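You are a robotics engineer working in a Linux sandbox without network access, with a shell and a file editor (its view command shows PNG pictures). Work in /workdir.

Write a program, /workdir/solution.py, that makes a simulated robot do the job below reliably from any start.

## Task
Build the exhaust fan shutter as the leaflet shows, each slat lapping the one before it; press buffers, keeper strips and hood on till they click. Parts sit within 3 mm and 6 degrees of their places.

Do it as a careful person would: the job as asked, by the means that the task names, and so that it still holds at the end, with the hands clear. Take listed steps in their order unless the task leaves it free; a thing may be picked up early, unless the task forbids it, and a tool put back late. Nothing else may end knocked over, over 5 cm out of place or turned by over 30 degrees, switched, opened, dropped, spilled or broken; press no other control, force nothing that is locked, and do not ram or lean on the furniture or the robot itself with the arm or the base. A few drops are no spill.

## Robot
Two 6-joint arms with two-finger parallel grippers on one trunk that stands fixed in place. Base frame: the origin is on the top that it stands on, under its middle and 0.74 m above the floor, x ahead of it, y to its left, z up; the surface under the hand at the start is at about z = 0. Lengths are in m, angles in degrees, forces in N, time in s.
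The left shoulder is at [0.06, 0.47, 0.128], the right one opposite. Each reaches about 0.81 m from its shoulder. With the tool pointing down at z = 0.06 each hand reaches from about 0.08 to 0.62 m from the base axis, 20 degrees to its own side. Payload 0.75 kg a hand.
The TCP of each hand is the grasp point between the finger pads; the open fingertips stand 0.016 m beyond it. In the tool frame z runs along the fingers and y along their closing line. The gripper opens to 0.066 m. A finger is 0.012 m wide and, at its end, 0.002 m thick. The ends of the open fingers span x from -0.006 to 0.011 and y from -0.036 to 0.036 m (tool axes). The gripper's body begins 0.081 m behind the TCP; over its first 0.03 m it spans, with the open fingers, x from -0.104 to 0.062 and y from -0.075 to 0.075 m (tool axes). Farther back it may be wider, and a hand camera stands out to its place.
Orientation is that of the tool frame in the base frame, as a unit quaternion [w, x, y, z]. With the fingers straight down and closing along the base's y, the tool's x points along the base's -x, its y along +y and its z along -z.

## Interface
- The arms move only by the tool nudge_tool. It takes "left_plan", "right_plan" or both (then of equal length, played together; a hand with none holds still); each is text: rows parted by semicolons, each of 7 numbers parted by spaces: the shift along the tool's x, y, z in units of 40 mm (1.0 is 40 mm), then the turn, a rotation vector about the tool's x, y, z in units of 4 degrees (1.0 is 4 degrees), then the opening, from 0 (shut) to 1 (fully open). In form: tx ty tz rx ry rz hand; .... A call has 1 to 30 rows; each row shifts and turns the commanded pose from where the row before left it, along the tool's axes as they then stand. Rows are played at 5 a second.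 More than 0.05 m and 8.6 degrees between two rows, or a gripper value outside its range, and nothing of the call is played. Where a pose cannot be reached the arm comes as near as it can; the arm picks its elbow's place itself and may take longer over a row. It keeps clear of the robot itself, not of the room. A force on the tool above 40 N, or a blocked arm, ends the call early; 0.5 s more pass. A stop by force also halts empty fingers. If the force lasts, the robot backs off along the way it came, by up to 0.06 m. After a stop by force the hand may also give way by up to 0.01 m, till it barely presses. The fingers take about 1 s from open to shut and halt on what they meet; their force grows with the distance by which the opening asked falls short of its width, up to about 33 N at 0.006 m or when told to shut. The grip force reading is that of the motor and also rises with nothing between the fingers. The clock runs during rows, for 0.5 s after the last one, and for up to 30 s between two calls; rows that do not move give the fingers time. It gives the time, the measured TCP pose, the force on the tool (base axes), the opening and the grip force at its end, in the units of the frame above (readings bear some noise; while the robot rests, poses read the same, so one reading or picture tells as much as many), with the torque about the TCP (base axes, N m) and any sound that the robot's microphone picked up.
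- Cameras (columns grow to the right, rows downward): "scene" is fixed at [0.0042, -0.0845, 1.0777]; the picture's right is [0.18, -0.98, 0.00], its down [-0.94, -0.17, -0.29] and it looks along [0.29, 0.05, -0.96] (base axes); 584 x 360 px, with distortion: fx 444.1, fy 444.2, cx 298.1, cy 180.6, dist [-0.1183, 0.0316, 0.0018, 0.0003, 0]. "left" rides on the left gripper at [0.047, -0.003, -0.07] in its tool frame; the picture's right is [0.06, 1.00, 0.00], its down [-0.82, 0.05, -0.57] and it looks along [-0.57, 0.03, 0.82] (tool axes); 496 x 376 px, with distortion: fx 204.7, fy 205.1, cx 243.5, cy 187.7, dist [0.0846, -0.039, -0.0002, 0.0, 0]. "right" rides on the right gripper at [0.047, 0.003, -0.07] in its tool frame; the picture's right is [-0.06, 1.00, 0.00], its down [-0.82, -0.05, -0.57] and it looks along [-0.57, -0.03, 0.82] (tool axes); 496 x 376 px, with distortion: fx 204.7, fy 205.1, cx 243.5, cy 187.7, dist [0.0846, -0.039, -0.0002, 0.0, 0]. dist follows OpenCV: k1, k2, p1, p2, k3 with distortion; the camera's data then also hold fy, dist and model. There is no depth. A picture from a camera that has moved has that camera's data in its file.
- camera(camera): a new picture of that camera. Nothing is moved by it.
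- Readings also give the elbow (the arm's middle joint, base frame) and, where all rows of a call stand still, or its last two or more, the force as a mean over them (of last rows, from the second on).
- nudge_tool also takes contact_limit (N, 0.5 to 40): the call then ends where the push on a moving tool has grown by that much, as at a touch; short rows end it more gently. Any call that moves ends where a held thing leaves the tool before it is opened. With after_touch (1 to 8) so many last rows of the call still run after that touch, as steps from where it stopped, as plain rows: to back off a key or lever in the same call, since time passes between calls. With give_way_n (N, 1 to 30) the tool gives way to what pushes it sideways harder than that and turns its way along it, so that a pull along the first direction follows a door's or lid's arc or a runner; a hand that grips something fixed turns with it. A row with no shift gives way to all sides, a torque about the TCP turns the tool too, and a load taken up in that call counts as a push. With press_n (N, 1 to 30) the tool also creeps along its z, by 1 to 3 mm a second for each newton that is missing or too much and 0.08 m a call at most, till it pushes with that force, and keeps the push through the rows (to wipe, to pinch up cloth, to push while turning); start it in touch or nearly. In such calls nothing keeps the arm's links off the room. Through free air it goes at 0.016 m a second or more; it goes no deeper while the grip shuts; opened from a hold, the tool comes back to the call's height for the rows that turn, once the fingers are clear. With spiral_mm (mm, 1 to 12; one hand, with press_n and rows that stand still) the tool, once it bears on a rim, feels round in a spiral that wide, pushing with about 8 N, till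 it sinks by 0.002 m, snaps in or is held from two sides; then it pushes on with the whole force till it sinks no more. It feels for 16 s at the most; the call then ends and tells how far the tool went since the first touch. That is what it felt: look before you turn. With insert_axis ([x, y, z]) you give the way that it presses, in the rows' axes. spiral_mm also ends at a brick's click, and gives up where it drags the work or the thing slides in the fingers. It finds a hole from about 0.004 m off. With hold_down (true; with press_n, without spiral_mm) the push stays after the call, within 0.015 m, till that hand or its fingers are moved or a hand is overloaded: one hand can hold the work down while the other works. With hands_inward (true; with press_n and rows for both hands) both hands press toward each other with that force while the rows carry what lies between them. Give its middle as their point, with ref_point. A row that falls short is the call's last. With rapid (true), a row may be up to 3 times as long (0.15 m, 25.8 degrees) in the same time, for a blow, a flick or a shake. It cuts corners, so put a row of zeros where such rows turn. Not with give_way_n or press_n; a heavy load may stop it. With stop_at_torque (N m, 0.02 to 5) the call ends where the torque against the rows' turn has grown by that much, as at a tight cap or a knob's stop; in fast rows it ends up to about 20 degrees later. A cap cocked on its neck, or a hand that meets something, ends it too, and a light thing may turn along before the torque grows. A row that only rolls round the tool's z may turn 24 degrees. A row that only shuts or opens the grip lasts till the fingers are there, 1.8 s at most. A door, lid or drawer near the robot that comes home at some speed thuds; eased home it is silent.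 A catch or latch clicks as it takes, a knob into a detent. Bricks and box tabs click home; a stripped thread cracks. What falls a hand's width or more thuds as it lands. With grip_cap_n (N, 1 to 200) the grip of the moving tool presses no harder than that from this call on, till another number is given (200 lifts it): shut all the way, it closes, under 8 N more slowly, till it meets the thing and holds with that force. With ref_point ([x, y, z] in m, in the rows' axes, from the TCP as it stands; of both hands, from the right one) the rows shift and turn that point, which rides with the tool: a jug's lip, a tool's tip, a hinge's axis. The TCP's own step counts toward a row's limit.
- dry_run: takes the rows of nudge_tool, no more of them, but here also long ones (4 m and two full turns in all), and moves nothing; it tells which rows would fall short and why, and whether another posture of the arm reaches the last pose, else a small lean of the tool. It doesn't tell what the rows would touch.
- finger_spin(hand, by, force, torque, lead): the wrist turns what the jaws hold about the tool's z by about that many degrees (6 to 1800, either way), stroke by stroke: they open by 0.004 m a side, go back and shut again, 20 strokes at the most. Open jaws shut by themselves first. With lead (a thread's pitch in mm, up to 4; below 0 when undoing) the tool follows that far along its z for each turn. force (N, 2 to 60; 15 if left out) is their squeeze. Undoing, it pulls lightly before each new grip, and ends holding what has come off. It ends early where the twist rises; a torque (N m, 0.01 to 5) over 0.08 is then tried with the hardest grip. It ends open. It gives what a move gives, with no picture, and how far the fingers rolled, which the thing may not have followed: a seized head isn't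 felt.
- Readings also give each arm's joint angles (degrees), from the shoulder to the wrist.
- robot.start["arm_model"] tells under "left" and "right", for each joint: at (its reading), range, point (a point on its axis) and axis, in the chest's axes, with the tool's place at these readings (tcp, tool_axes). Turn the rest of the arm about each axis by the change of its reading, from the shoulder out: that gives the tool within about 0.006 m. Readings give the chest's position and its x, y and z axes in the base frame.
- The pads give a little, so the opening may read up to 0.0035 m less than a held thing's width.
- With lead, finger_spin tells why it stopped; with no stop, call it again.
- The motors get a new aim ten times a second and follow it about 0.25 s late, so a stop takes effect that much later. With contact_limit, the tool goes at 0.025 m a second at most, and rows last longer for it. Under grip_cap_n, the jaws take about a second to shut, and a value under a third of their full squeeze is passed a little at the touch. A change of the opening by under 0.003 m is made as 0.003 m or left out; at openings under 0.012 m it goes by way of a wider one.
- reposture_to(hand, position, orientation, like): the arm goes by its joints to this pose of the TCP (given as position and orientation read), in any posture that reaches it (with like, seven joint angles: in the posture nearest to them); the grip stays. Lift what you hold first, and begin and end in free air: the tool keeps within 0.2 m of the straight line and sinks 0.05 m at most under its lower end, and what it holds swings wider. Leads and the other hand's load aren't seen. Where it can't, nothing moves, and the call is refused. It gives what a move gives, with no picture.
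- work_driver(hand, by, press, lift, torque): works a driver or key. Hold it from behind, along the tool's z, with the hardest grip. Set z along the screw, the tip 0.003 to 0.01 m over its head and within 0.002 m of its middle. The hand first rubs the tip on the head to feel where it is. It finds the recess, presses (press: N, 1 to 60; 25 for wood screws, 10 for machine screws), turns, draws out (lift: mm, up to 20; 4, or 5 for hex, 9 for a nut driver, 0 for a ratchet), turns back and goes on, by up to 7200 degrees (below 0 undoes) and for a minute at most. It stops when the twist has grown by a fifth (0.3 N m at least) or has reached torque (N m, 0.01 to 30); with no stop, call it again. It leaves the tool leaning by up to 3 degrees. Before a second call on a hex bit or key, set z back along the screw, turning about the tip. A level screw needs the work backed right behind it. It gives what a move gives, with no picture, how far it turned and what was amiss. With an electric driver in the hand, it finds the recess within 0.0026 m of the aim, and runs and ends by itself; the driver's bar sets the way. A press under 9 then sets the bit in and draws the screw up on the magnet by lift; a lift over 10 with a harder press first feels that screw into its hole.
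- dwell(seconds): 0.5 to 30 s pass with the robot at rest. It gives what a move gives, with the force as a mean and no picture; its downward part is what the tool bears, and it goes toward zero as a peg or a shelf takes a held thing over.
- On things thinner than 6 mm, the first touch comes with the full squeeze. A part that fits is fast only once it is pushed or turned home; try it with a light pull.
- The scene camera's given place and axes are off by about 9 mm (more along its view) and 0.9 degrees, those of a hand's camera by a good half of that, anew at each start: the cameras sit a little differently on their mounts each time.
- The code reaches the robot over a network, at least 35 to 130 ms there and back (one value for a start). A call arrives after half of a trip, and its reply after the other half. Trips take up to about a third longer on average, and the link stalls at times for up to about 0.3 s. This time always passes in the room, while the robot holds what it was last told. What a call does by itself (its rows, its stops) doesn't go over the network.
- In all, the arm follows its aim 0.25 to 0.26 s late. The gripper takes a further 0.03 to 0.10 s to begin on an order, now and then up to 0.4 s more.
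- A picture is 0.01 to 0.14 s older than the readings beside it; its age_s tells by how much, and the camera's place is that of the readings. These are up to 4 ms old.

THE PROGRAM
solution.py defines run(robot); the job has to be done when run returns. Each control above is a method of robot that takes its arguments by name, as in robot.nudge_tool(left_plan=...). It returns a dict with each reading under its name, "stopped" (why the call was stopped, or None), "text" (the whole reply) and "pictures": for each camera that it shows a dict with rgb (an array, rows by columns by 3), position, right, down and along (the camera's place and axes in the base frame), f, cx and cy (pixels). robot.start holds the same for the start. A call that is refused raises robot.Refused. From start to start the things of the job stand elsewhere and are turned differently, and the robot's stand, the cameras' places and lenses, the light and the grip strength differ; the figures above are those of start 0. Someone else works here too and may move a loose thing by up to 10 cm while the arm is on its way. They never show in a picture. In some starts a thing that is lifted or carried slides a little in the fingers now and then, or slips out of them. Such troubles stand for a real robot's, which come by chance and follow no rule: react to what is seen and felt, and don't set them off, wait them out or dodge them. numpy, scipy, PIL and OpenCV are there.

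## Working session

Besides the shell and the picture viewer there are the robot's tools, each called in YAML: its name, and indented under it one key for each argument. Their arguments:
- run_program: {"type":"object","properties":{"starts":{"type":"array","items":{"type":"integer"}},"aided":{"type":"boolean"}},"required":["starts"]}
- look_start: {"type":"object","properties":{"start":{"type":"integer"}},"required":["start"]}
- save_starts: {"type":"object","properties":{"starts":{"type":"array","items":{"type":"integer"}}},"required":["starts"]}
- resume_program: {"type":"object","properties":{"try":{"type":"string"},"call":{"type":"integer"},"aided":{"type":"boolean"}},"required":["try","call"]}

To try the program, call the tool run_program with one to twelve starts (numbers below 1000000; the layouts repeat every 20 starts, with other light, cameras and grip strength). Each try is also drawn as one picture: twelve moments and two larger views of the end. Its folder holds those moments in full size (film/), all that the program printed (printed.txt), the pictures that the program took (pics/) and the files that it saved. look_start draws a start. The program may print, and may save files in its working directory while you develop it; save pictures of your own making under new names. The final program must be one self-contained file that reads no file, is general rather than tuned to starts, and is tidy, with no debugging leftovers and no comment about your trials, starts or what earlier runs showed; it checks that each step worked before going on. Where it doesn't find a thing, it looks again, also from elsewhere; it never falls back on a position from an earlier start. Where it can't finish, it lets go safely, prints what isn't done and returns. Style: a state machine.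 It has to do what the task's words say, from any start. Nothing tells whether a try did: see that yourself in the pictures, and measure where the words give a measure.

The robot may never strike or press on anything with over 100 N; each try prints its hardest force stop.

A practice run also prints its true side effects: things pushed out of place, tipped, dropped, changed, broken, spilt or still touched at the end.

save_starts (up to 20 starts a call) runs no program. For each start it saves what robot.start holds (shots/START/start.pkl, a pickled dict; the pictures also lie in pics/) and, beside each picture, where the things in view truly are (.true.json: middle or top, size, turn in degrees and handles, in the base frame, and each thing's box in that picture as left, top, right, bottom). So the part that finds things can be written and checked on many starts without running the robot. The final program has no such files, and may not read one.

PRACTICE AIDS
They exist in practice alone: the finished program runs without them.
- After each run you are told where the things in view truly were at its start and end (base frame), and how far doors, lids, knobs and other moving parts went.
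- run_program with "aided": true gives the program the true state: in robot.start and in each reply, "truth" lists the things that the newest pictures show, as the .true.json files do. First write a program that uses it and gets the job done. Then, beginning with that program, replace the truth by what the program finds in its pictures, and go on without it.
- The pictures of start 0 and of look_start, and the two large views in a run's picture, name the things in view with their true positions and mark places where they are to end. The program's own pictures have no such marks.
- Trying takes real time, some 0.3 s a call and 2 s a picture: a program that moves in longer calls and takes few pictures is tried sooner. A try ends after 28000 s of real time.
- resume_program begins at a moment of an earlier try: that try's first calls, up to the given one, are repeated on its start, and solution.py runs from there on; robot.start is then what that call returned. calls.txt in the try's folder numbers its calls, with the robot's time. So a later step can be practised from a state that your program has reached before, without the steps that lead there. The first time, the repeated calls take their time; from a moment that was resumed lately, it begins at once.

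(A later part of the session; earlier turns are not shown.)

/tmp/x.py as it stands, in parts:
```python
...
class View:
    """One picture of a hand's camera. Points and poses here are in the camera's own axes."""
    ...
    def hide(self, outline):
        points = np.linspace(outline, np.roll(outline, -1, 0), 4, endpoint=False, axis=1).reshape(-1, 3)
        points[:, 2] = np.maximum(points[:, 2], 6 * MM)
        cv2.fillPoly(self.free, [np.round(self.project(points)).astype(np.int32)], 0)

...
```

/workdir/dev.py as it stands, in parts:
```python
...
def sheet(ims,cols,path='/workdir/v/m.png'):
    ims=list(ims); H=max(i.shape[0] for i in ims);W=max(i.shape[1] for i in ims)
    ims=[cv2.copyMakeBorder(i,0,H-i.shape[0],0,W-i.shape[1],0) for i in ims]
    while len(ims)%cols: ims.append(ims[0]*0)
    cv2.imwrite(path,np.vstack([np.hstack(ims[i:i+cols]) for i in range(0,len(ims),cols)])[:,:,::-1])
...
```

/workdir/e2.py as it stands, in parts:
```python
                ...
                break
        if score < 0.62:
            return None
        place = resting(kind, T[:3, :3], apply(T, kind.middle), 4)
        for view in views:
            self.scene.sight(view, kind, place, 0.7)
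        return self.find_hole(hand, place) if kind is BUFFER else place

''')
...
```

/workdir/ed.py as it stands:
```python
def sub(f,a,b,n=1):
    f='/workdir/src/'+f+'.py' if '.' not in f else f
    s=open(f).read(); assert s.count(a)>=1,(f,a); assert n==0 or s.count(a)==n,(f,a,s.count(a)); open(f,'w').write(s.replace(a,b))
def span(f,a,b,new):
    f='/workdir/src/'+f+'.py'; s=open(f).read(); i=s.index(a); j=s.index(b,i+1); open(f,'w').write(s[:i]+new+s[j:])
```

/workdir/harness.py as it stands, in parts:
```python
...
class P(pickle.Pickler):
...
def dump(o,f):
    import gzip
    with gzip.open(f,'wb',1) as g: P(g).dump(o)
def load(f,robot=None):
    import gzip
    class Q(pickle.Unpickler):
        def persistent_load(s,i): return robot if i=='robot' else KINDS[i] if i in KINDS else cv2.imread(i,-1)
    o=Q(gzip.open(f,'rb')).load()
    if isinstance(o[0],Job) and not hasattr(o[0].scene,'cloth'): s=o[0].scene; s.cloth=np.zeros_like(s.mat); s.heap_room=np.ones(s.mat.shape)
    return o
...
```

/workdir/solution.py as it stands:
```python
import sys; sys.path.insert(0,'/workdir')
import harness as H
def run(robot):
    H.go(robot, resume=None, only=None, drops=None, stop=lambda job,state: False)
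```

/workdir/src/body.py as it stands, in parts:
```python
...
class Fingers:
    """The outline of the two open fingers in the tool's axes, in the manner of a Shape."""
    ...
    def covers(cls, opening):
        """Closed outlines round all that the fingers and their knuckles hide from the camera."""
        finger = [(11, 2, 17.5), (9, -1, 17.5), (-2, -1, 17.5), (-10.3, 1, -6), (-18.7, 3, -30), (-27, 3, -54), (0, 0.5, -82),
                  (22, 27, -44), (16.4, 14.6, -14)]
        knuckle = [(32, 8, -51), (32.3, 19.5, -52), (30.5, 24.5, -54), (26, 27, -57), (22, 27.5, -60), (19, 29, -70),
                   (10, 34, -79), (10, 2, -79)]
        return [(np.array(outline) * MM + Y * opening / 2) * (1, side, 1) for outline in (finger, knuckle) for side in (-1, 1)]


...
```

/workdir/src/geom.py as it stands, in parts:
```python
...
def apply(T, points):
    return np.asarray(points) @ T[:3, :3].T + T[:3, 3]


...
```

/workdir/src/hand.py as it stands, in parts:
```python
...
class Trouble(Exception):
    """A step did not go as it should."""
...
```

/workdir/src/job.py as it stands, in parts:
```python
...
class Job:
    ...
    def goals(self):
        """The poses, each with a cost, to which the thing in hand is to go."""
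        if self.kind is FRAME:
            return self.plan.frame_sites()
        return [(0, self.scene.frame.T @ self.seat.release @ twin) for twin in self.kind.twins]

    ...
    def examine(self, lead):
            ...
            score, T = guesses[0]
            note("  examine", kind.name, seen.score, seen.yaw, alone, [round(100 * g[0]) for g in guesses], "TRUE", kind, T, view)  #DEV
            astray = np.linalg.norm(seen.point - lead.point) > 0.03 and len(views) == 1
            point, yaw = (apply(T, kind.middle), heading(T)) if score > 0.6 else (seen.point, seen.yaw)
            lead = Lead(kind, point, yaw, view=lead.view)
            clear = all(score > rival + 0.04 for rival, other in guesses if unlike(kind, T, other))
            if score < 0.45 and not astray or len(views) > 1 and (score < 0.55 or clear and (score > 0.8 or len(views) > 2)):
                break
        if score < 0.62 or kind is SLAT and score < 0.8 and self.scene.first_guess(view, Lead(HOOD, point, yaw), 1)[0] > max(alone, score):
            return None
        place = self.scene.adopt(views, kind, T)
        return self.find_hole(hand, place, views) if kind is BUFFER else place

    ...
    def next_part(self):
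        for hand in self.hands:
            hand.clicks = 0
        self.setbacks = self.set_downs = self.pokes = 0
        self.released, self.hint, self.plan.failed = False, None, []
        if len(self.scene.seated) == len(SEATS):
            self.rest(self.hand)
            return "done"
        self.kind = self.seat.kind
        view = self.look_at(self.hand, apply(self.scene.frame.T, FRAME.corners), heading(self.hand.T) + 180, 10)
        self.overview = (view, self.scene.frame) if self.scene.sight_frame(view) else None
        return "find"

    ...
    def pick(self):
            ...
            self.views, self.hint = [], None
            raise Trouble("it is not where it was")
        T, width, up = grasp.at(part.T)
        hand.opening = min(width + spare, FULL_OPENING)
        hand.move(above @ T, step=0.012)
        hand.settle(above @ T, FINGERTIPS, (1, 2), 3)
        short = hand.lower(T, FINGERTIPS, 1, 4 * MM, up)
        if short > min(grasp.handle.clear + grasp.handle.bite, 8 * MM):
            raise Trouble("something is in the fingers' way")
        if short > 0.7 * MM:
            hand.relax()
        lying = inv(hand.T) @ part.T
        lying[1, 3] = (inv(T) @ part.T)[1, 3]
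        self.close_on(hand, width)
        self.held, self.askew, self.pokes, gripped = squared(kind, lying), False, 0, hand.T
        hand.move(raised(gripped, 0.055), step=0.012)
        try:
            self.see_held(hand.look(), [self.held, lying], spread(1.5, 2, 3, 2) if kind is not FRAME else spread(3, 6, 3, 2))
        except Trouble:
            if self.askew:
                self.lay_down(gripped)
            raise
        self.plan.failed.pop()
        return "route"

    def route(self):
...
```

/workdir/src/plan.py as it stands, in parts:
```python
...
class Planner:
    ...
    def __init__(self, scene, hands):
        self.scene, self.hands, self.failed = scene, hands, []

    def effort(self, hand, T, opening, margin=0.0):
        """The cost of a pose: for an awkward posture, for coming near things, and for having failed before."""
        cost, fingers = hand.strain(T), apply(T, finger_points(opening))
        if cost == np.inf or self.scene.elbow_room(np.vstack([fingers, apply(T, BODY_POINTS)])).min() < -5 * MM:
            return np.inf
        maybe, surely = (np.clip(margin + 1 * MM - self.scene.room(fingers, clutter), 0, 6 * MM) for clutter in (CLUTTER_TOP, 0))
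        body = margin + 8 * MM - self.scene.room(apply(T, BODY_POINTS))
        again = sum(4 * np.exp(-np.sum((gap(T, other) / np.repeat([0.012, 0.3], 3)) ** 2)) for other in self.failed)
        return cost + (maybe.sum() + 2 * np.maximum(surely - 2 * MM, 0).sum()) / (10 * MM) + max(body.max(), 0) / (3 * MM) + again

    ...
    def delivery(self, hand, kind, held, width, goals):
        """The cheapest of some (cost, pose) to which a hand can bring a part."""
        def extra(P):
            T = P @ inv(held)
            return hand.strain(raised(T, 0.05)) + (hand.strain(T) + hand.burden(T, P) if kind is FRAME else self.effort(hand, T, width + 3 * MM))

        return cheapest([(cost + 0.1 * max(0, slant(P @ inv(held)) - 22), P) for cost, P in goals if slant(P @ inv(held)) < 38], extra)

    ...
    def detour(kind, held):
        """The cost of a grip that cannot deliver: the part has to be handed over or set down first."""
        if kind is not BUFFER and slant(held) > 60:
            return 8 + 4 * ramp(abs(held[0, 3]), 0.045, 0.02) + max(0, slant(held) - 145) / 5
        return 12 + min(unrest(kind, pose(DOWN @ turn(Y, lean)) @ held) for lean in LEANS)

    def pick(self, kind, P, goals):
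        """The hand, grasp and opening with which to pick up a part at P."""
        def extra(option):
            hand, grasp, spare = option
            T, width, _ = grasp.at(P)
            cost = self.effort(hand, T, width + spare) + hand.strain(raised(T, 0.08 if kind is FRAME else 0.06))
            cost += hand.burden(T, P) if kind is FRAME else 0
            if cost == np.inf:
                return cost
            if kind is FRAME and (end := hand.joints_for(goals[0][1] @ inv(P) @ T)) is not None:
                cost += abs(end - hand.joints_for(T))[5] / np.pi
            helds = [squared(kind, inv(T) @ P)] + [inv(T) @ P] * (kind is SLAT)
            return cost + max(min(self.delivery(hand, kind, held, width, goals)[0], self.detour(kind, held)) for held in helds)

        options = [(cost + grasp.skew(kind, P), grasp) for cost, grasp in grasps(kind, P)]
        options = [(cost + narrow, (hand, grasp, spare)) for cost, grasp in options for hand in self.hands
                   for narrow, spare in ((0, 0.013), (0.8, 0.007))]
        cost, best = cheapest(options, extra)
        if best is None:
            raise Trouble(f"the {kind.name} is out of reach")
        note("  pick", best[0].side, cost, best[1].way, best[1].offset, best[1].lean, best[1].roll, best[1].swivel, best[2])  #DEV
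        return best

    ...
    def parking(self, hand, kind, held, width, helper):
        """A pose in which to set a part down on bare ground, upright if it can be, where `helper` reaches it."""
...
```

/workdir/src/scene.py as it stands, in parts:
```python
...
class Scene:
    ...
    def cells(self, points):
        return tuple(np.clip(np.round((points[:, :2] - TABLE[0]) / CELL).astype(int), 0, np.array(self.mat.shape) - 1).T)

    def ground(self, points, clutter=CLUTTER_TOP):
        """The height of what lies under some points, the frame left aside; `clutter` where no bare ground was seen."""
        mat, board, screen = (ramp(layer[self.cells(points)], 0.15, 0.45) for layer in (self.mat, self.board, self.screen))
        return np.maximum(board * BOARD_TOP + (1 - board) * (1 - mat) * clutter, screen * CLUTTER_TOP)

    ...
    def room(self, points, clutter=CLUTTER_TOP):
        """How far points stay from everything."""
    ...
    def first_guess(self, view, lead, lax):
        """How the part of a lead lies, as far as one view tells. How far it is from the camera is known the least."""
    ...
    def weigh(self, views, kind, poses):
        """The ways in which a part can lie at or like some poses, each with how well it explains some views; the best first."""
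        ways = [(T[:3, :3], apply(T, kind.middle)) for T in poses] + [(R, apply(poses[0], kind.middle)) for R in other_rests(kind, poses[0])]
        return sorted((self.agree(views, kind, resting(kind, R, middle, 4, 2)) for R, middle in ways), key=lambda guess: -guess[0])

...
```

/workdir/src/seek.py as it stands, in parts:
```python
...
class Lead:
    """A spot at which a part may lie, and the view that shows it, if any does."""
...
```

View /workdir/v/m1.png

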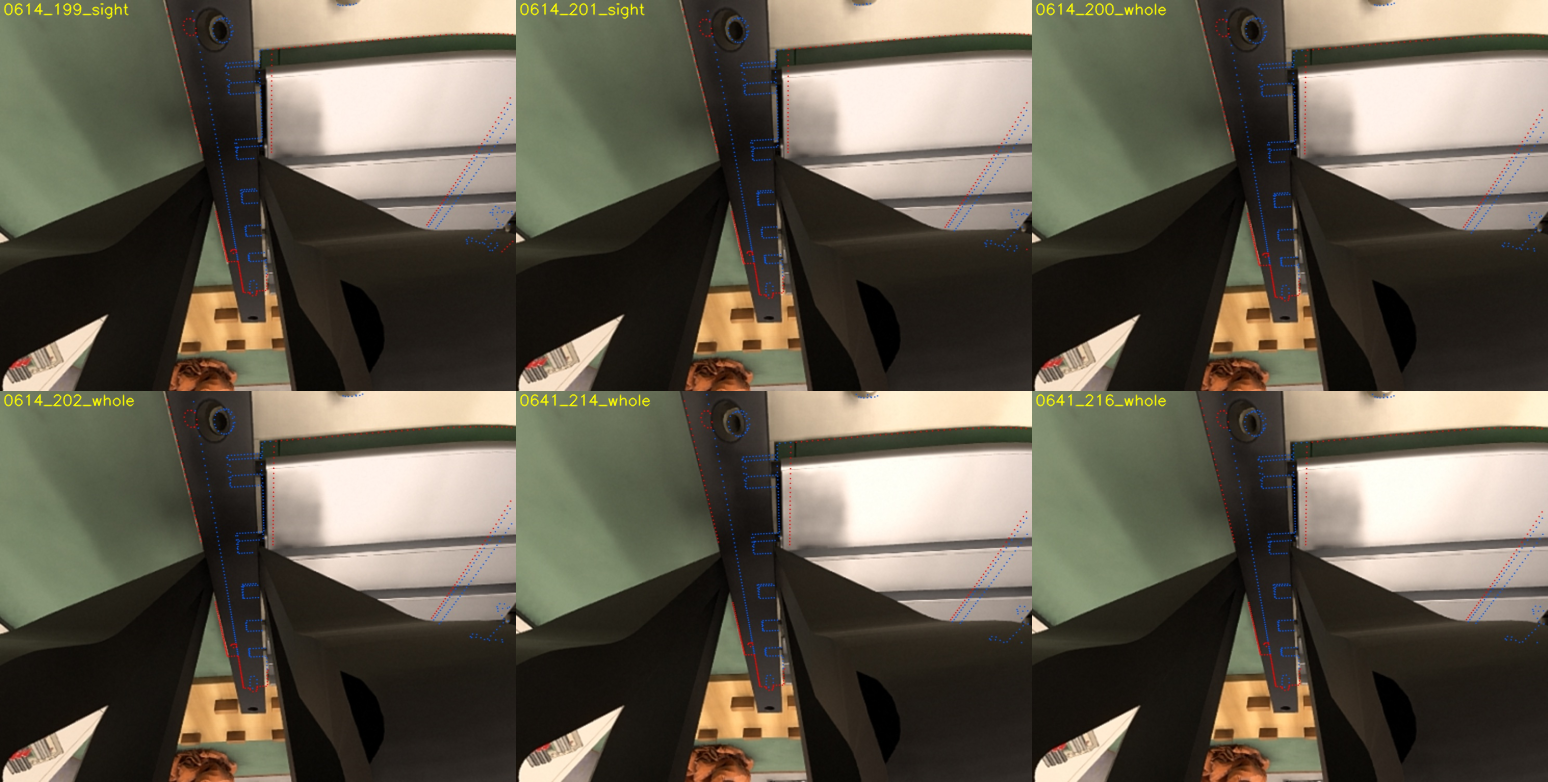

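View /workdir/v/m.png

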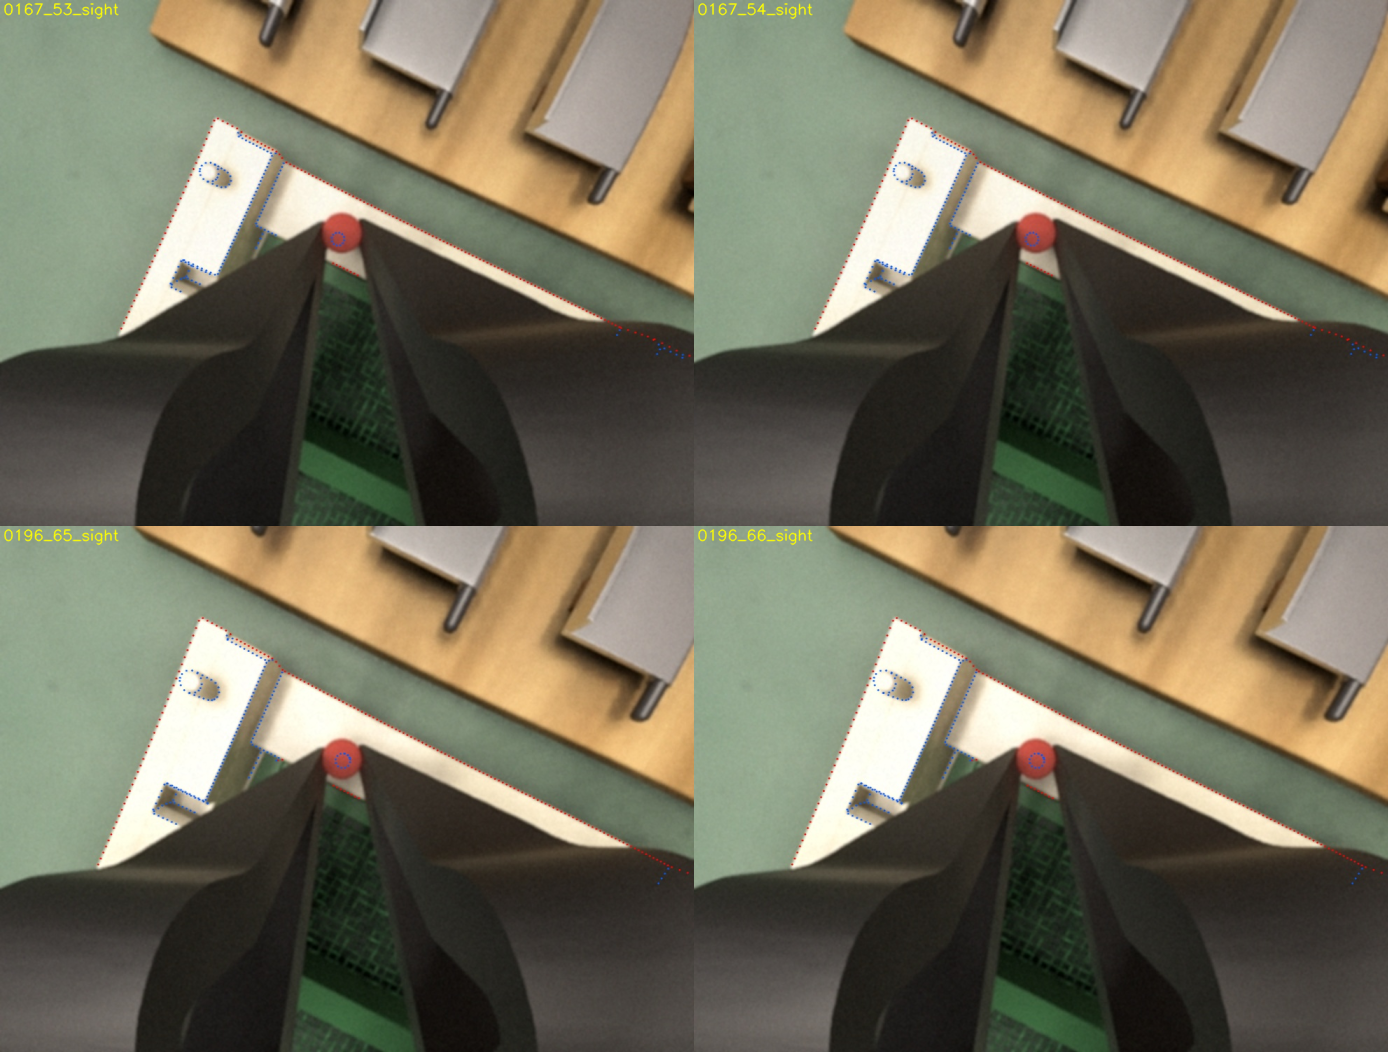

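```bash
cd /workdir; cat > t69.py <<'EOF'
from harness import *
from dev import sheet
import glob,re
items=[]
for run in sorted(glob.glob('runs/03[478]_*')+glob.glob('runs/042*')):
    fs=sorted(glob.glob(run+'/dbg/*_held.pkl')); seen=set()
    for f in fs[::3]:
        v,rest=load(f); b=v.stance.body; key=(b.side,rest[0].name)
        if key in seen or rest[0] is FRAME: continue
        seen.add(key)
        items.append(dict(f=f,rgb=v.rgb,gain=b.gain,mount=b.mount,width=b.width,side=b.side,kind=rest[0].name,pic=dict(rgb=v.rgb,f=v.focal[0],fy=v.focal[1],cx=v.centre[0]+.5,cy=v.centre[1]+.5,dist=v.dist)))
pickle.dump(items,open('masks.pkl','wb')); print(len(items))
EOF
time python t69.py; cat > t70.py <<'EOF'
from harness import *
from dev import sheet
items=pickle.load(open('masks.pkl','rb'))
rows=[]
for it in items:
    v=View(it['pic'],it['gain'])
    for o in Fingers.covers(it['width']): v.hide(apply(inv(it['mount']),o))
    dark=(v.image[...,1]<62)&(v.free>0); dark[:190]=0; dark[:,150:346]=0
    dark=cv2.morphologyEx(dark.astype(np.uint8),cv2.MORPH_OPEN,np.ones((5,5)))
    im=v.rgb.copy(); im[v.free==0]=im[v.free==0]*0.6+np.array([0,0,100]); 
    cv2.putText(im,'%s %s'%(it['side'],(it['mount'][:3,3]*1e3).round()),(3,20),0,0.7,(255,255,0),2)
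    rows.append((dark.sum(),cv2.resize(im,None,fx=0.62,fy=0.62),it['f'].split('/')[1]+it['side']))
rows.sort(key=lambda r:-r[0]); print([int(r[0]) for r in rows][::4])
seen=set(); ims=[]
for r in rows:
    if r[2] not in seen: seen.add(r[2]); ims.append(r[1])
sheet(ims[:20],5)
EOF
python t70.py
```

```text
151
[0, 0, 0, 0, 0, 0, 0, 0, 0, 0, 0, 0, 0, 0, 3036, 2546, 2203, 1644, 1478, 1432, 1210, 1002, 981, 844, 727, 582, 510, 493, 482, 450, 350, 290, 235, 171, 138, 78, 39, 25]
real	0m8.542s
user	0m7.555s
sys	0m0.279s
/workdir/t70.py:13: RuntimeWarning: overflow encountered in scalar negative
  rows.sort(key=lambda r:-r[0]); print([int(r[0]) for r in rows][::4])
```

View /workdir/v/m.png

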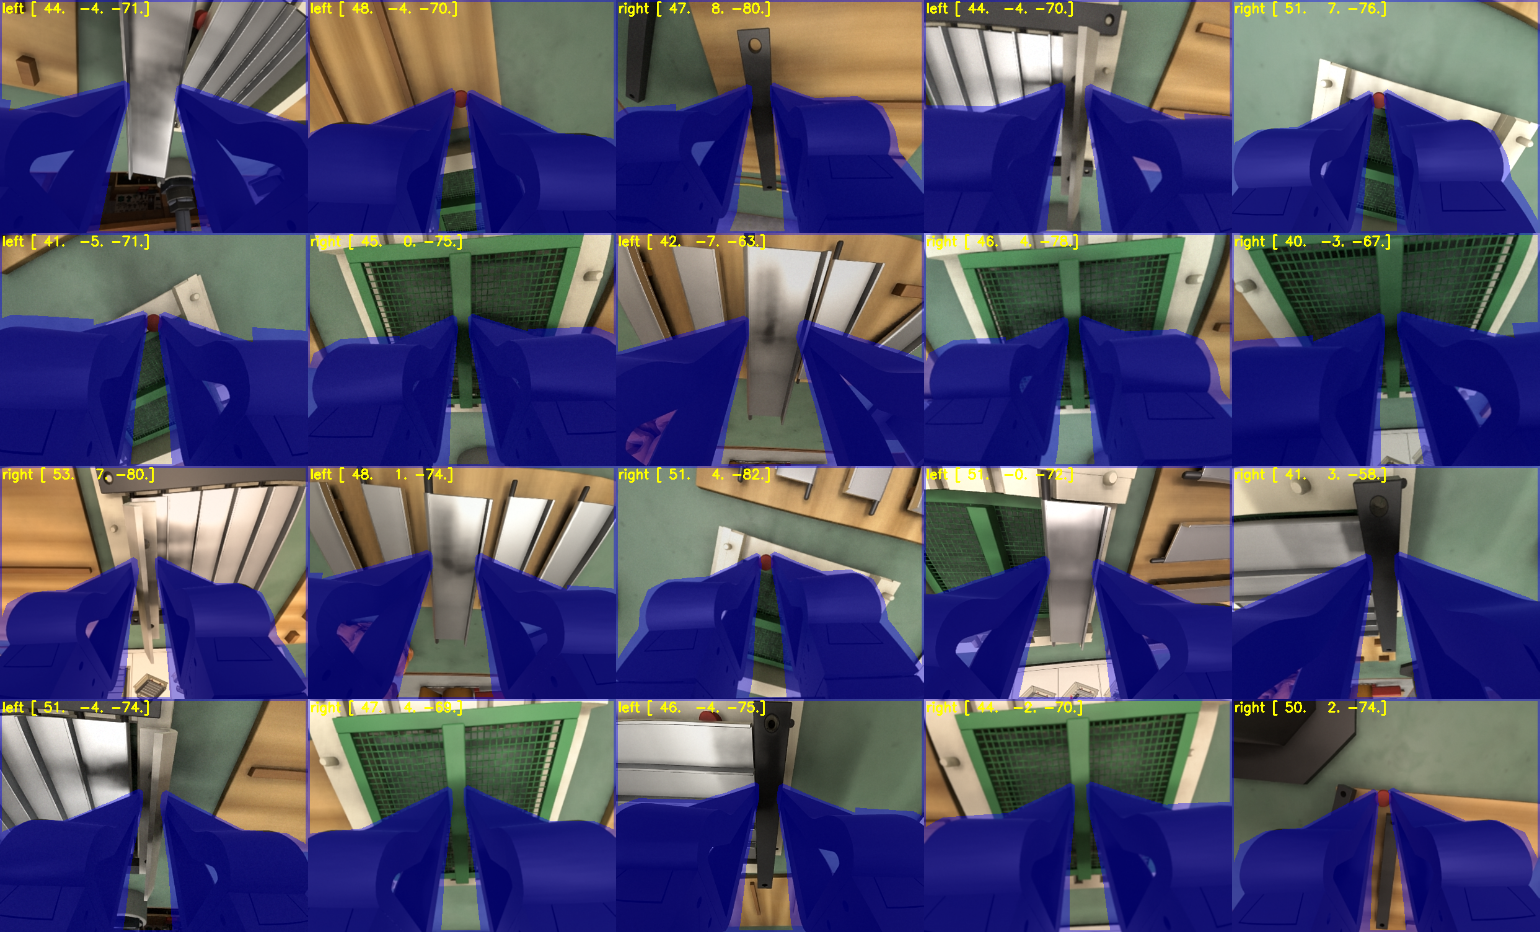

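```bash
cd /workdir; sed -i 's/rows.append((dark.sum(),/rows.append((int(dark.sum()),/' t70.py; python t70.py
```

```text
[8184, 2985, 2503, 2108, 1605, 1458, 1426, 1150, 997, 970, 840, 710, 580, 508, 489, 481, 450, 346, 279, 205, 149, 112, 75, 35, 25, 0, 0, 0, 0, 0, 0, 0, 0, 0, 0, 0, 0, 0]
```

View /workdir/v/m.png

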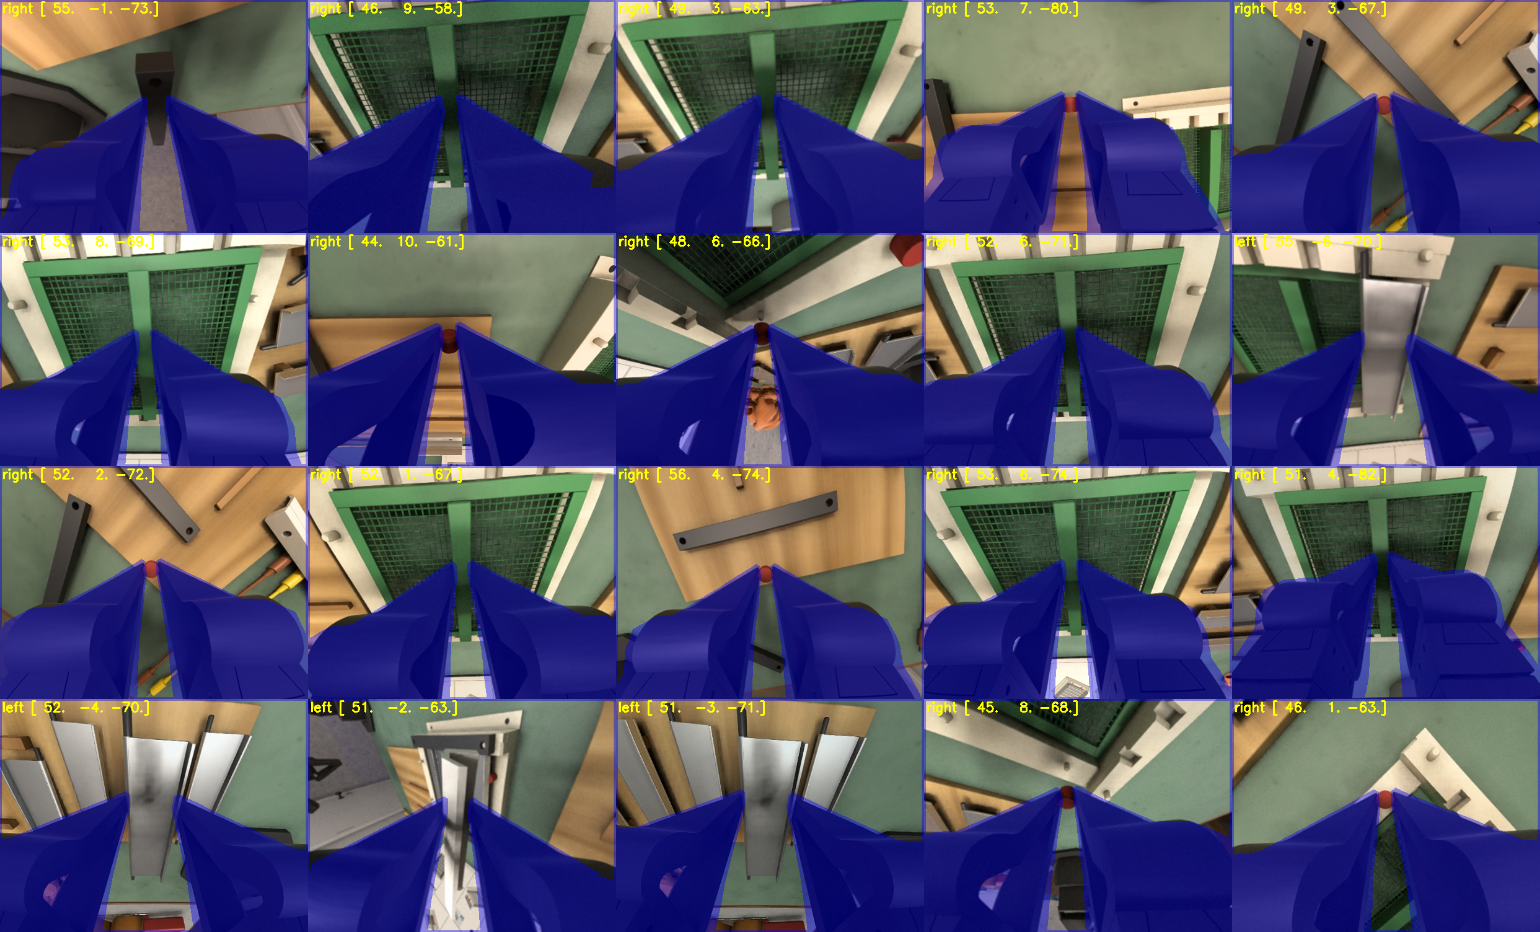

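```bash
cd /workdir; cat > t71.py <<'EOF'
from harness import *
from scipy.optimize import minimize
items=pickle.load(open('masks.pkl','rb'))
D=[]
for it in items:
    v=View(it['pic'],it['gain'])
    for o in Fingers.covers(it['width']): v.hide(apply(inv(it['mount']),o))
    r,g,b=np.moveaxis(v.image,2,0)
    dark=((g<62)&(np.log((r+8)/(g+8))>-0.08)&(v.free>0)).astype(np.uint8); dark[:185]=0; dark[:,150:346]=0
    dark=cv2.morphologyEx(dark,cv2.MORPH_OPEN,np.ones((3,3)))
    near=cv2.distanceTransform(np.pad(v.free[3:-3,3:-3],3,constant_values=1),cv2.DIST_L2,3)
    if (dark*(near>40)).sum()>150: continue
    D.append((v,v.free.copy(),cv2.dilate(dark,np.ones((5,5)))*v.free*(near<40),it))
print(len(D))
def outline(p): return [(p[0],8,p[1]),(p[0]+p[4],p[2],p[1]),(p[0]-p[3],p[2]+4,p[1]-1),(22,29,-58),(20,8,-58)]
def cost(p,show=False):
    left=extra=0; L=[]
    for v,free,dark,it in D:
        v.free=free.copy()
        for side in(-1,1): v.hide(apply(inv(it['mount']),(np.array(outline(p))*MM+Y*it['width']/2)*(1,side,1)))
        a=int((dark*v.free).sum()); left+=a; extra+=int(((free>v.free)&(dark==0)).sum()); L.append(a)
    if show: print(np.round(p,1),left/len(D),extra/len(D),sorted(L)[::-1][:12])
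    return (4*left+extra)/len(D)
cost([10,-58,10,0,0],True)
for p0 in([30,-45,20,2,0],[27,-40,20,2,0]):
    r=minimize(cost,p0,method='Nelder-Mead',options=dict(maxfev=160,initial_simplex=np.vstack([p0,p0+np.diag([1.5,3,3,2,1])]))); cost(r.x,True)
EOF
time python t71.py
```

```text
136
[ 10 -58  10   0   0] 682.0 0.34558823529411764 [4072, 3480, 2905, 2456, 2443, 2407, 2315, 2250, 2073, 2041, 2027, 2004]
[ 23.5 -40.9  27.9  -0.2   0.2] 382.0735294117647 118.95588235294117 [3183, 2407, 2022, 1714, 1672, 1650, 1509, 1418, 1348, 1335, 1281, 1233]
[ 23.5 -40.1  28.5   0.1  -0.5] 381.0147058823529 127.5 [3156, 2407, 2019, 1712, 1679, 1650, 1509, 1414, 1325, 1319, 1278, 1225]
real	0m15.711s
user	0m15.651s
sys	0m0.219s
```

```bash
cd /workdir; cat > p10.py <<'EOF'
from ed import *
sub('body','''        return [(np.array(outline) * MM + Y * opening / 2) * (1, side, 1) for outline in (finger, knuckle) for side in (-1, 1)]''',
'''        hump = [(23.8, 8, -41), (23.8, 32, -41), (22, 29, -58), (20, 8, -58)]
        return [(np.array(outline) * MM + Y * opening / 2) * (1, side, 1) for outline in (finger, knuckle, hump) for side in (-1, 1)]''')
EOF
python p10.py; python t70.py
```

```text
[7434, 2066, 1448, 1355, 997, 934, 820, 612, 505, 458, 373, 328, 253, 195, 138, 94, 57, 25, 0, 0, 0, 0, 0, 0, 0, 0, 0, 0, 0, 0, 0, 0, 0, 0, 0, 0, 0, 0]
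```

View /workdir/v/m.png

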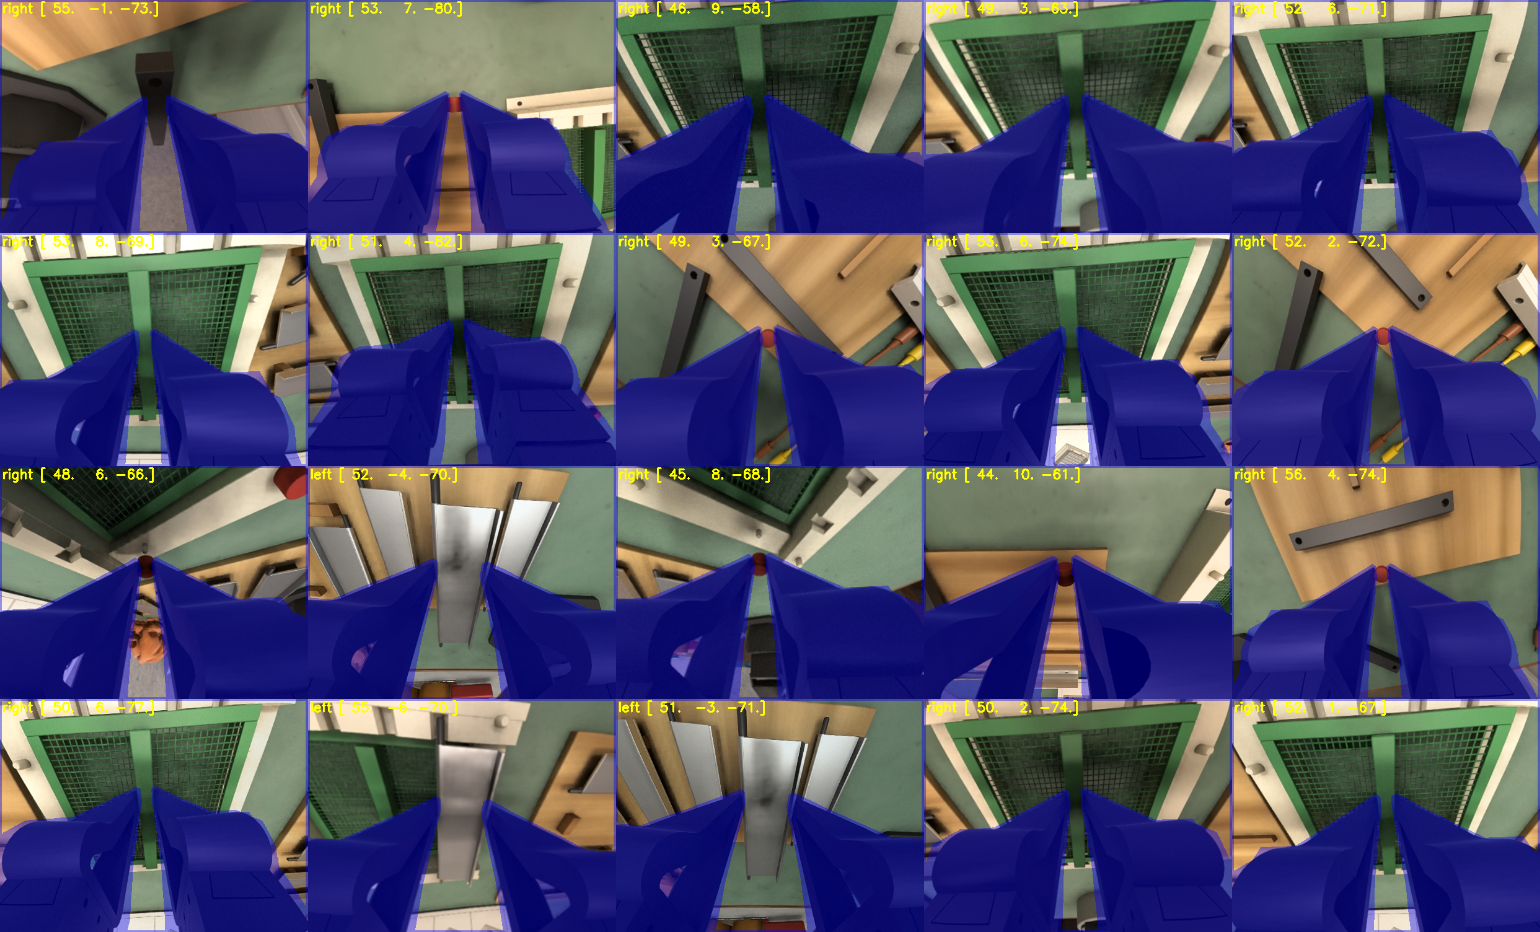

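```bash
cd /workdir; cat > p11.py <<'EOF'
from ed import *
sub('job','''        if score < 0.62 or kind is SLAT and score < 0.8 and self.scene.first_guess(view, Lead(HOOD, point, yaw), 1)[0] > max(alone, score):
            return None
''','''        if score < 0.62:
            return None
        if kind is SLAT and score < 0.8:
            hood = self.scene.first_guess(view, Lead(HOOD, point, yaw), 1)[1]
            if self.scene.weigh(views, HOOD, [hood])[0][0] > score + 0.07:
                return None
''')
sub('plan','''        self.scene, self.hands, self.failed = scene, hands, []
''','''        self.scene, self.hands, self.failed = scene, hands, []
        self.blocked = 0  # how often the fingers have met something on their way down to this part
''')
sub('plan','''        maybe, surely = (np.clip(margin + 1 * MM - self.scene.room(fingers, clutter), 0, 6 * MM) for clutter in (CLUTTER_TOP, 0))
''','''        tops = CLUTTER_TOP + 5 * MM * min(self.blocked, 2), 0
        maybe, surely = (np.clip(margin + 1 * MM - self.scene.room(fingers, clutter), 0, 6 * MM) for clutter in tops)
''')
sub('plan','''            return cost + max(min(self.delivery(hand, kind, held, width, goals)[0], self.detour(kind, held)) for held in helds)
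''','''            onward = max(min(self.delivery(hand, kind, held, width, goals)[0], self.detour(kind, held)) for held in helds)
            return cost + onward / (1 + self.blocked)
''')
sub('plan','''        """The hand, grasp and opening with which to pick up a part at P."""''',
'''        """The hand, grasp and opening with which to pick up a part at P. If it is hemmed in, getting it out comes first."""''')
sub('job','''            raise Trouble("something is in the fingers' way")
''','''            self.plan.blocked += 1
            raise Trouble("something is in the fingers' way")
''')
sub('job','''        self.plan.failed.pop()
''','''        self.plan.failed.pop()
        self.plan.blocked = 0
''')
sub('job','''        self.released, self.hint, self.plan.failed = False, None, []
''','''        self.released, self.hint, self.plan.failed, self.plan.blocked = False, None, [], 0
''')
EOF
python p11.py; cat > t72.py <<'EOF'
from harness import *
import glob
for n,b in(('0249',0),('0292',0),('0314',1),('0367',2),('0409',2),('0434',3)):
    job,_=load(glob.glob(f'runs/042_start414/ck/{n}_pick.pkl')[0]); job.plan.blocked=b; t=time.time()
    h,g,s=job.plan.pick(BUFFER,job.part.T,job.goals()); T,w,_=g.at(job.part.T)
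    print(n,b,'closing heading',round(np.degrees(np.arctan2(T[1,1],T[0,1]))),'axis',job.part.T[:3,2].round(2),'effort',job.plan.effort(h,T,w+s),round(time.time()-t,1))
job,_=load('runs/042_start414/ck/0314_pick.pkl'); s=job.scene
G=s.ground(np.c_[s.spots.reshape(-1,2),np.zeros(s.mat.size)]).reshape(s.mat.shape)
im=cv2.applyColorMap((G/0.025*255).astype(np.uint8),cv2.COLORMAP_JET); c=s.cells(job.part.T[None,:3,3]); cv2.circle(im,(int(c[1][0]),int(c[0][0])),2,(255,255,255),-1)
cv2.imwrite('v/m.png',cv2.resize(im[::-1,::-1],None,fx=3,fy=3,interpolation=0))
job,_=load('runs/042_start414/ck/0231_set_down.pkl'); job.plan.blocked=0
job.plan.parking(job.hand,BUFFER,job.held,job.hand.width,job.hand)
EOF
python t72.py
```

```text
   pick left 15.7 -1 0 -40 0 0 0.013
0249 0 closing heading -46 axis [0.72 0.69 0.05] effort 1.7075822461826868e-106 3.9
   pick left 17.3 1 0.0025 20 0 0 0.013
0292 0 closing heading 133 axis [0.73 0.69 0.06] effort 1.4985381241738511 3.9
   pick left 8.94 1 0 28 0 0 0.013
0314 1 closing heading -47 axis [-0.73 -0.68 -0.01] effort 0.14809282540966007 3.8
   pick left 8.24 1 0.0025 -10 0 0 0.013
0367 2 closing heading 134 axis [0.72 0.69 0.  ] effort 0.3253098500950015 3.5
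   pick left 7.35 -1 0 -28 0 0 0.013
0409 2 closing heading 134 axis [-0.72 -0.7   0.01] effort 0.7406815222020963 2.8
   pick left 9.67 -1 0 -10 0 0 0.013
0434 3 closing heading 52 axis [-0.6  -0.8  -0.02] effort 3.7577417753531557 3.8
   parking 4.68 [[-0.66 -0.5   0.56  0.36] [-0.38  0.87  0.32  0.4 ] [-0.64  0.   -0.77  0.02] [ 0.    0.    0.    1.  ]]
```

View /workdir/v/m.png

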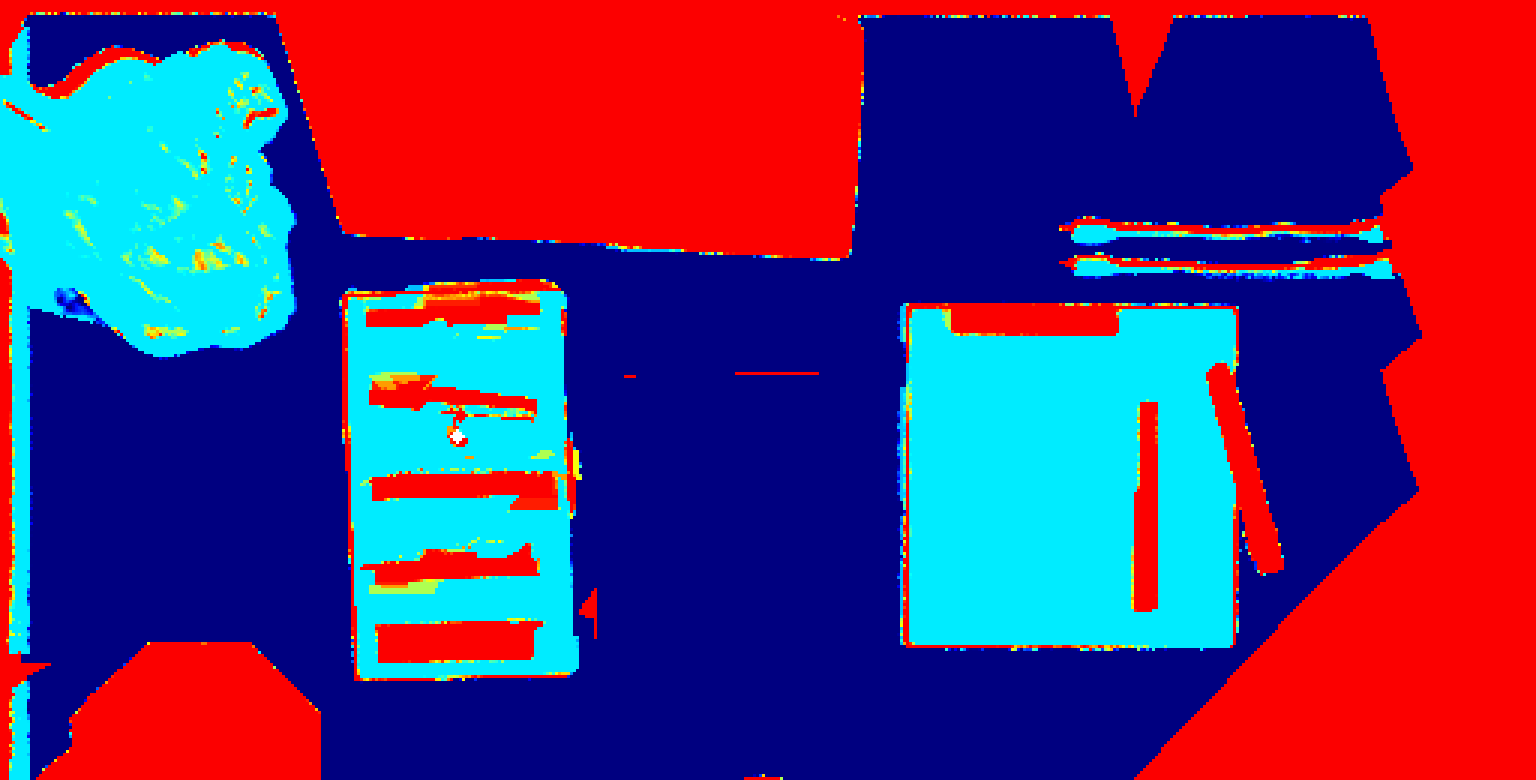

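```bash
cd /workdir && ls && wc -l src/*.py && cat rs.py && cat build.py
```

```text
__pycache__
build.py
cal_frame.py
ck115.pkl
crop.py
dev.py
e1.py
e2.py
ed.py
exp1.py
exp2.py
exp3.py
fake.py
fits.pkl
gather.py
grab.py
harness.py
holes.pkl
lg.py
lib0.py
masks.pkl
models.py
off.py
old
p1.py
p10.py
p11.py
p2.py
p3.py
p4.py
p5.py
p6.py
p7.py
p8.py
p9.py
pics
plot.py
probe_rows.pkl
rs.py
runs
sh.py
shots
slips.py
solution.py
src
start0
starts.pkl
store
t1.py
t10.py
t11.py
t12.py
t13.py
t14.py
t15.py
t16.py
t17.py
t18.py
t19.py
t2.py
t20.py
t21.py
t22.py
t23.py
t24.py
t25.py
t26.py
t27.py
t28.py
t29.py
t3.py
t30.py
t31.py
t32.py
t33.py
t4.py
t40.py
t41.py
t42.py
t43.py
t44.py
t45.py
t46.py
t47.py
t5.py
t50.py
t51.py
t52.py
t53.py
t54.py
t55.py
t56.py
t57.py
t58.py
t6.py
t60.py
t61.py
t62.py
t63.py
t64.py
t65.py
t66.py
t67.py
t68.py
t69.py
t7.py
t70.py
t71.py
t72.py
t8.py
t9.py
v
vis0.py
   102 src/body.py
    84 src/geom.py
   264 src/hand.py
   546 src/job.py
    53 src/kin.py
   117 src/parts.py
   283 src/plan.py
   258 src/scene.py
   141 src/seek.py
   101 src/shape.py
   238 src/view.py
    82 src/world.py
  2269 total
import sys,glob
import os; ONLY=os.environ.get('ONLY'); stop=sys.argv[1]; L=[]
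for a in sys.argv[2:]:
    run,n=a.split(':'); f=sorted(glob.glob(f'/workdir/runs/{run}/ck/{n}*.pkl'))[0]; L.append(f.split('runs/')[1])
open('/workdir/solution.py','w').write(f'''import sys; sys.path.insert(0,'/workdir')
import harness as H
def run(robot):
    H.go(robot, resume={L or None!r}, only={ONLY}, drops={os.environ.get("DROPS")}, stop=lambda job,state: {stop})
'''); print(L)
import re,sys
ORDER="geom kin shape view body world parts hand seek scene plan job".split()
TITLES=dict(geom="Poses",kin="Kinematics",shape="Solid shapes",view="Pictures",body="The arms' errors",world="Joint estimation",parts="The parts",
 hand="Moving a hand",seek="Finding parts",scene="The table",plan="Planning",job="The job")
out=[open('src/head.txt').read().rstrip('\n')]
for m in ORDER:
    lines=[l for l in open(f'src/{m}.py').read().split('\n') if not l.startswith('from src') and not l.rstrip().endswith('#DEV')]
    text='\n'.join(lines).strip('\n')
    if m=='geom':
        head,rest=text.split('\n\nMM = ',1); out.append(head); text='MM = '+rest
    out.append('\n\n# '+('=' * 30)+f' {TITLES[m]}\n\n'+('\n' if text.startswith(('def ','class ')) else '')+text)
s='\n'.join(out)+'\n'
s=re.sub(r'\n{4,}','\n\n\n',s)
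assert 'note(' not in s and 'DEV' not in s
compile(s,'solution.py','exec')
open(sys.argv[1] if len(sys.argv)>1 else 'solution.py','w').write(s); print(len(s.split('\n')),'lines')
```

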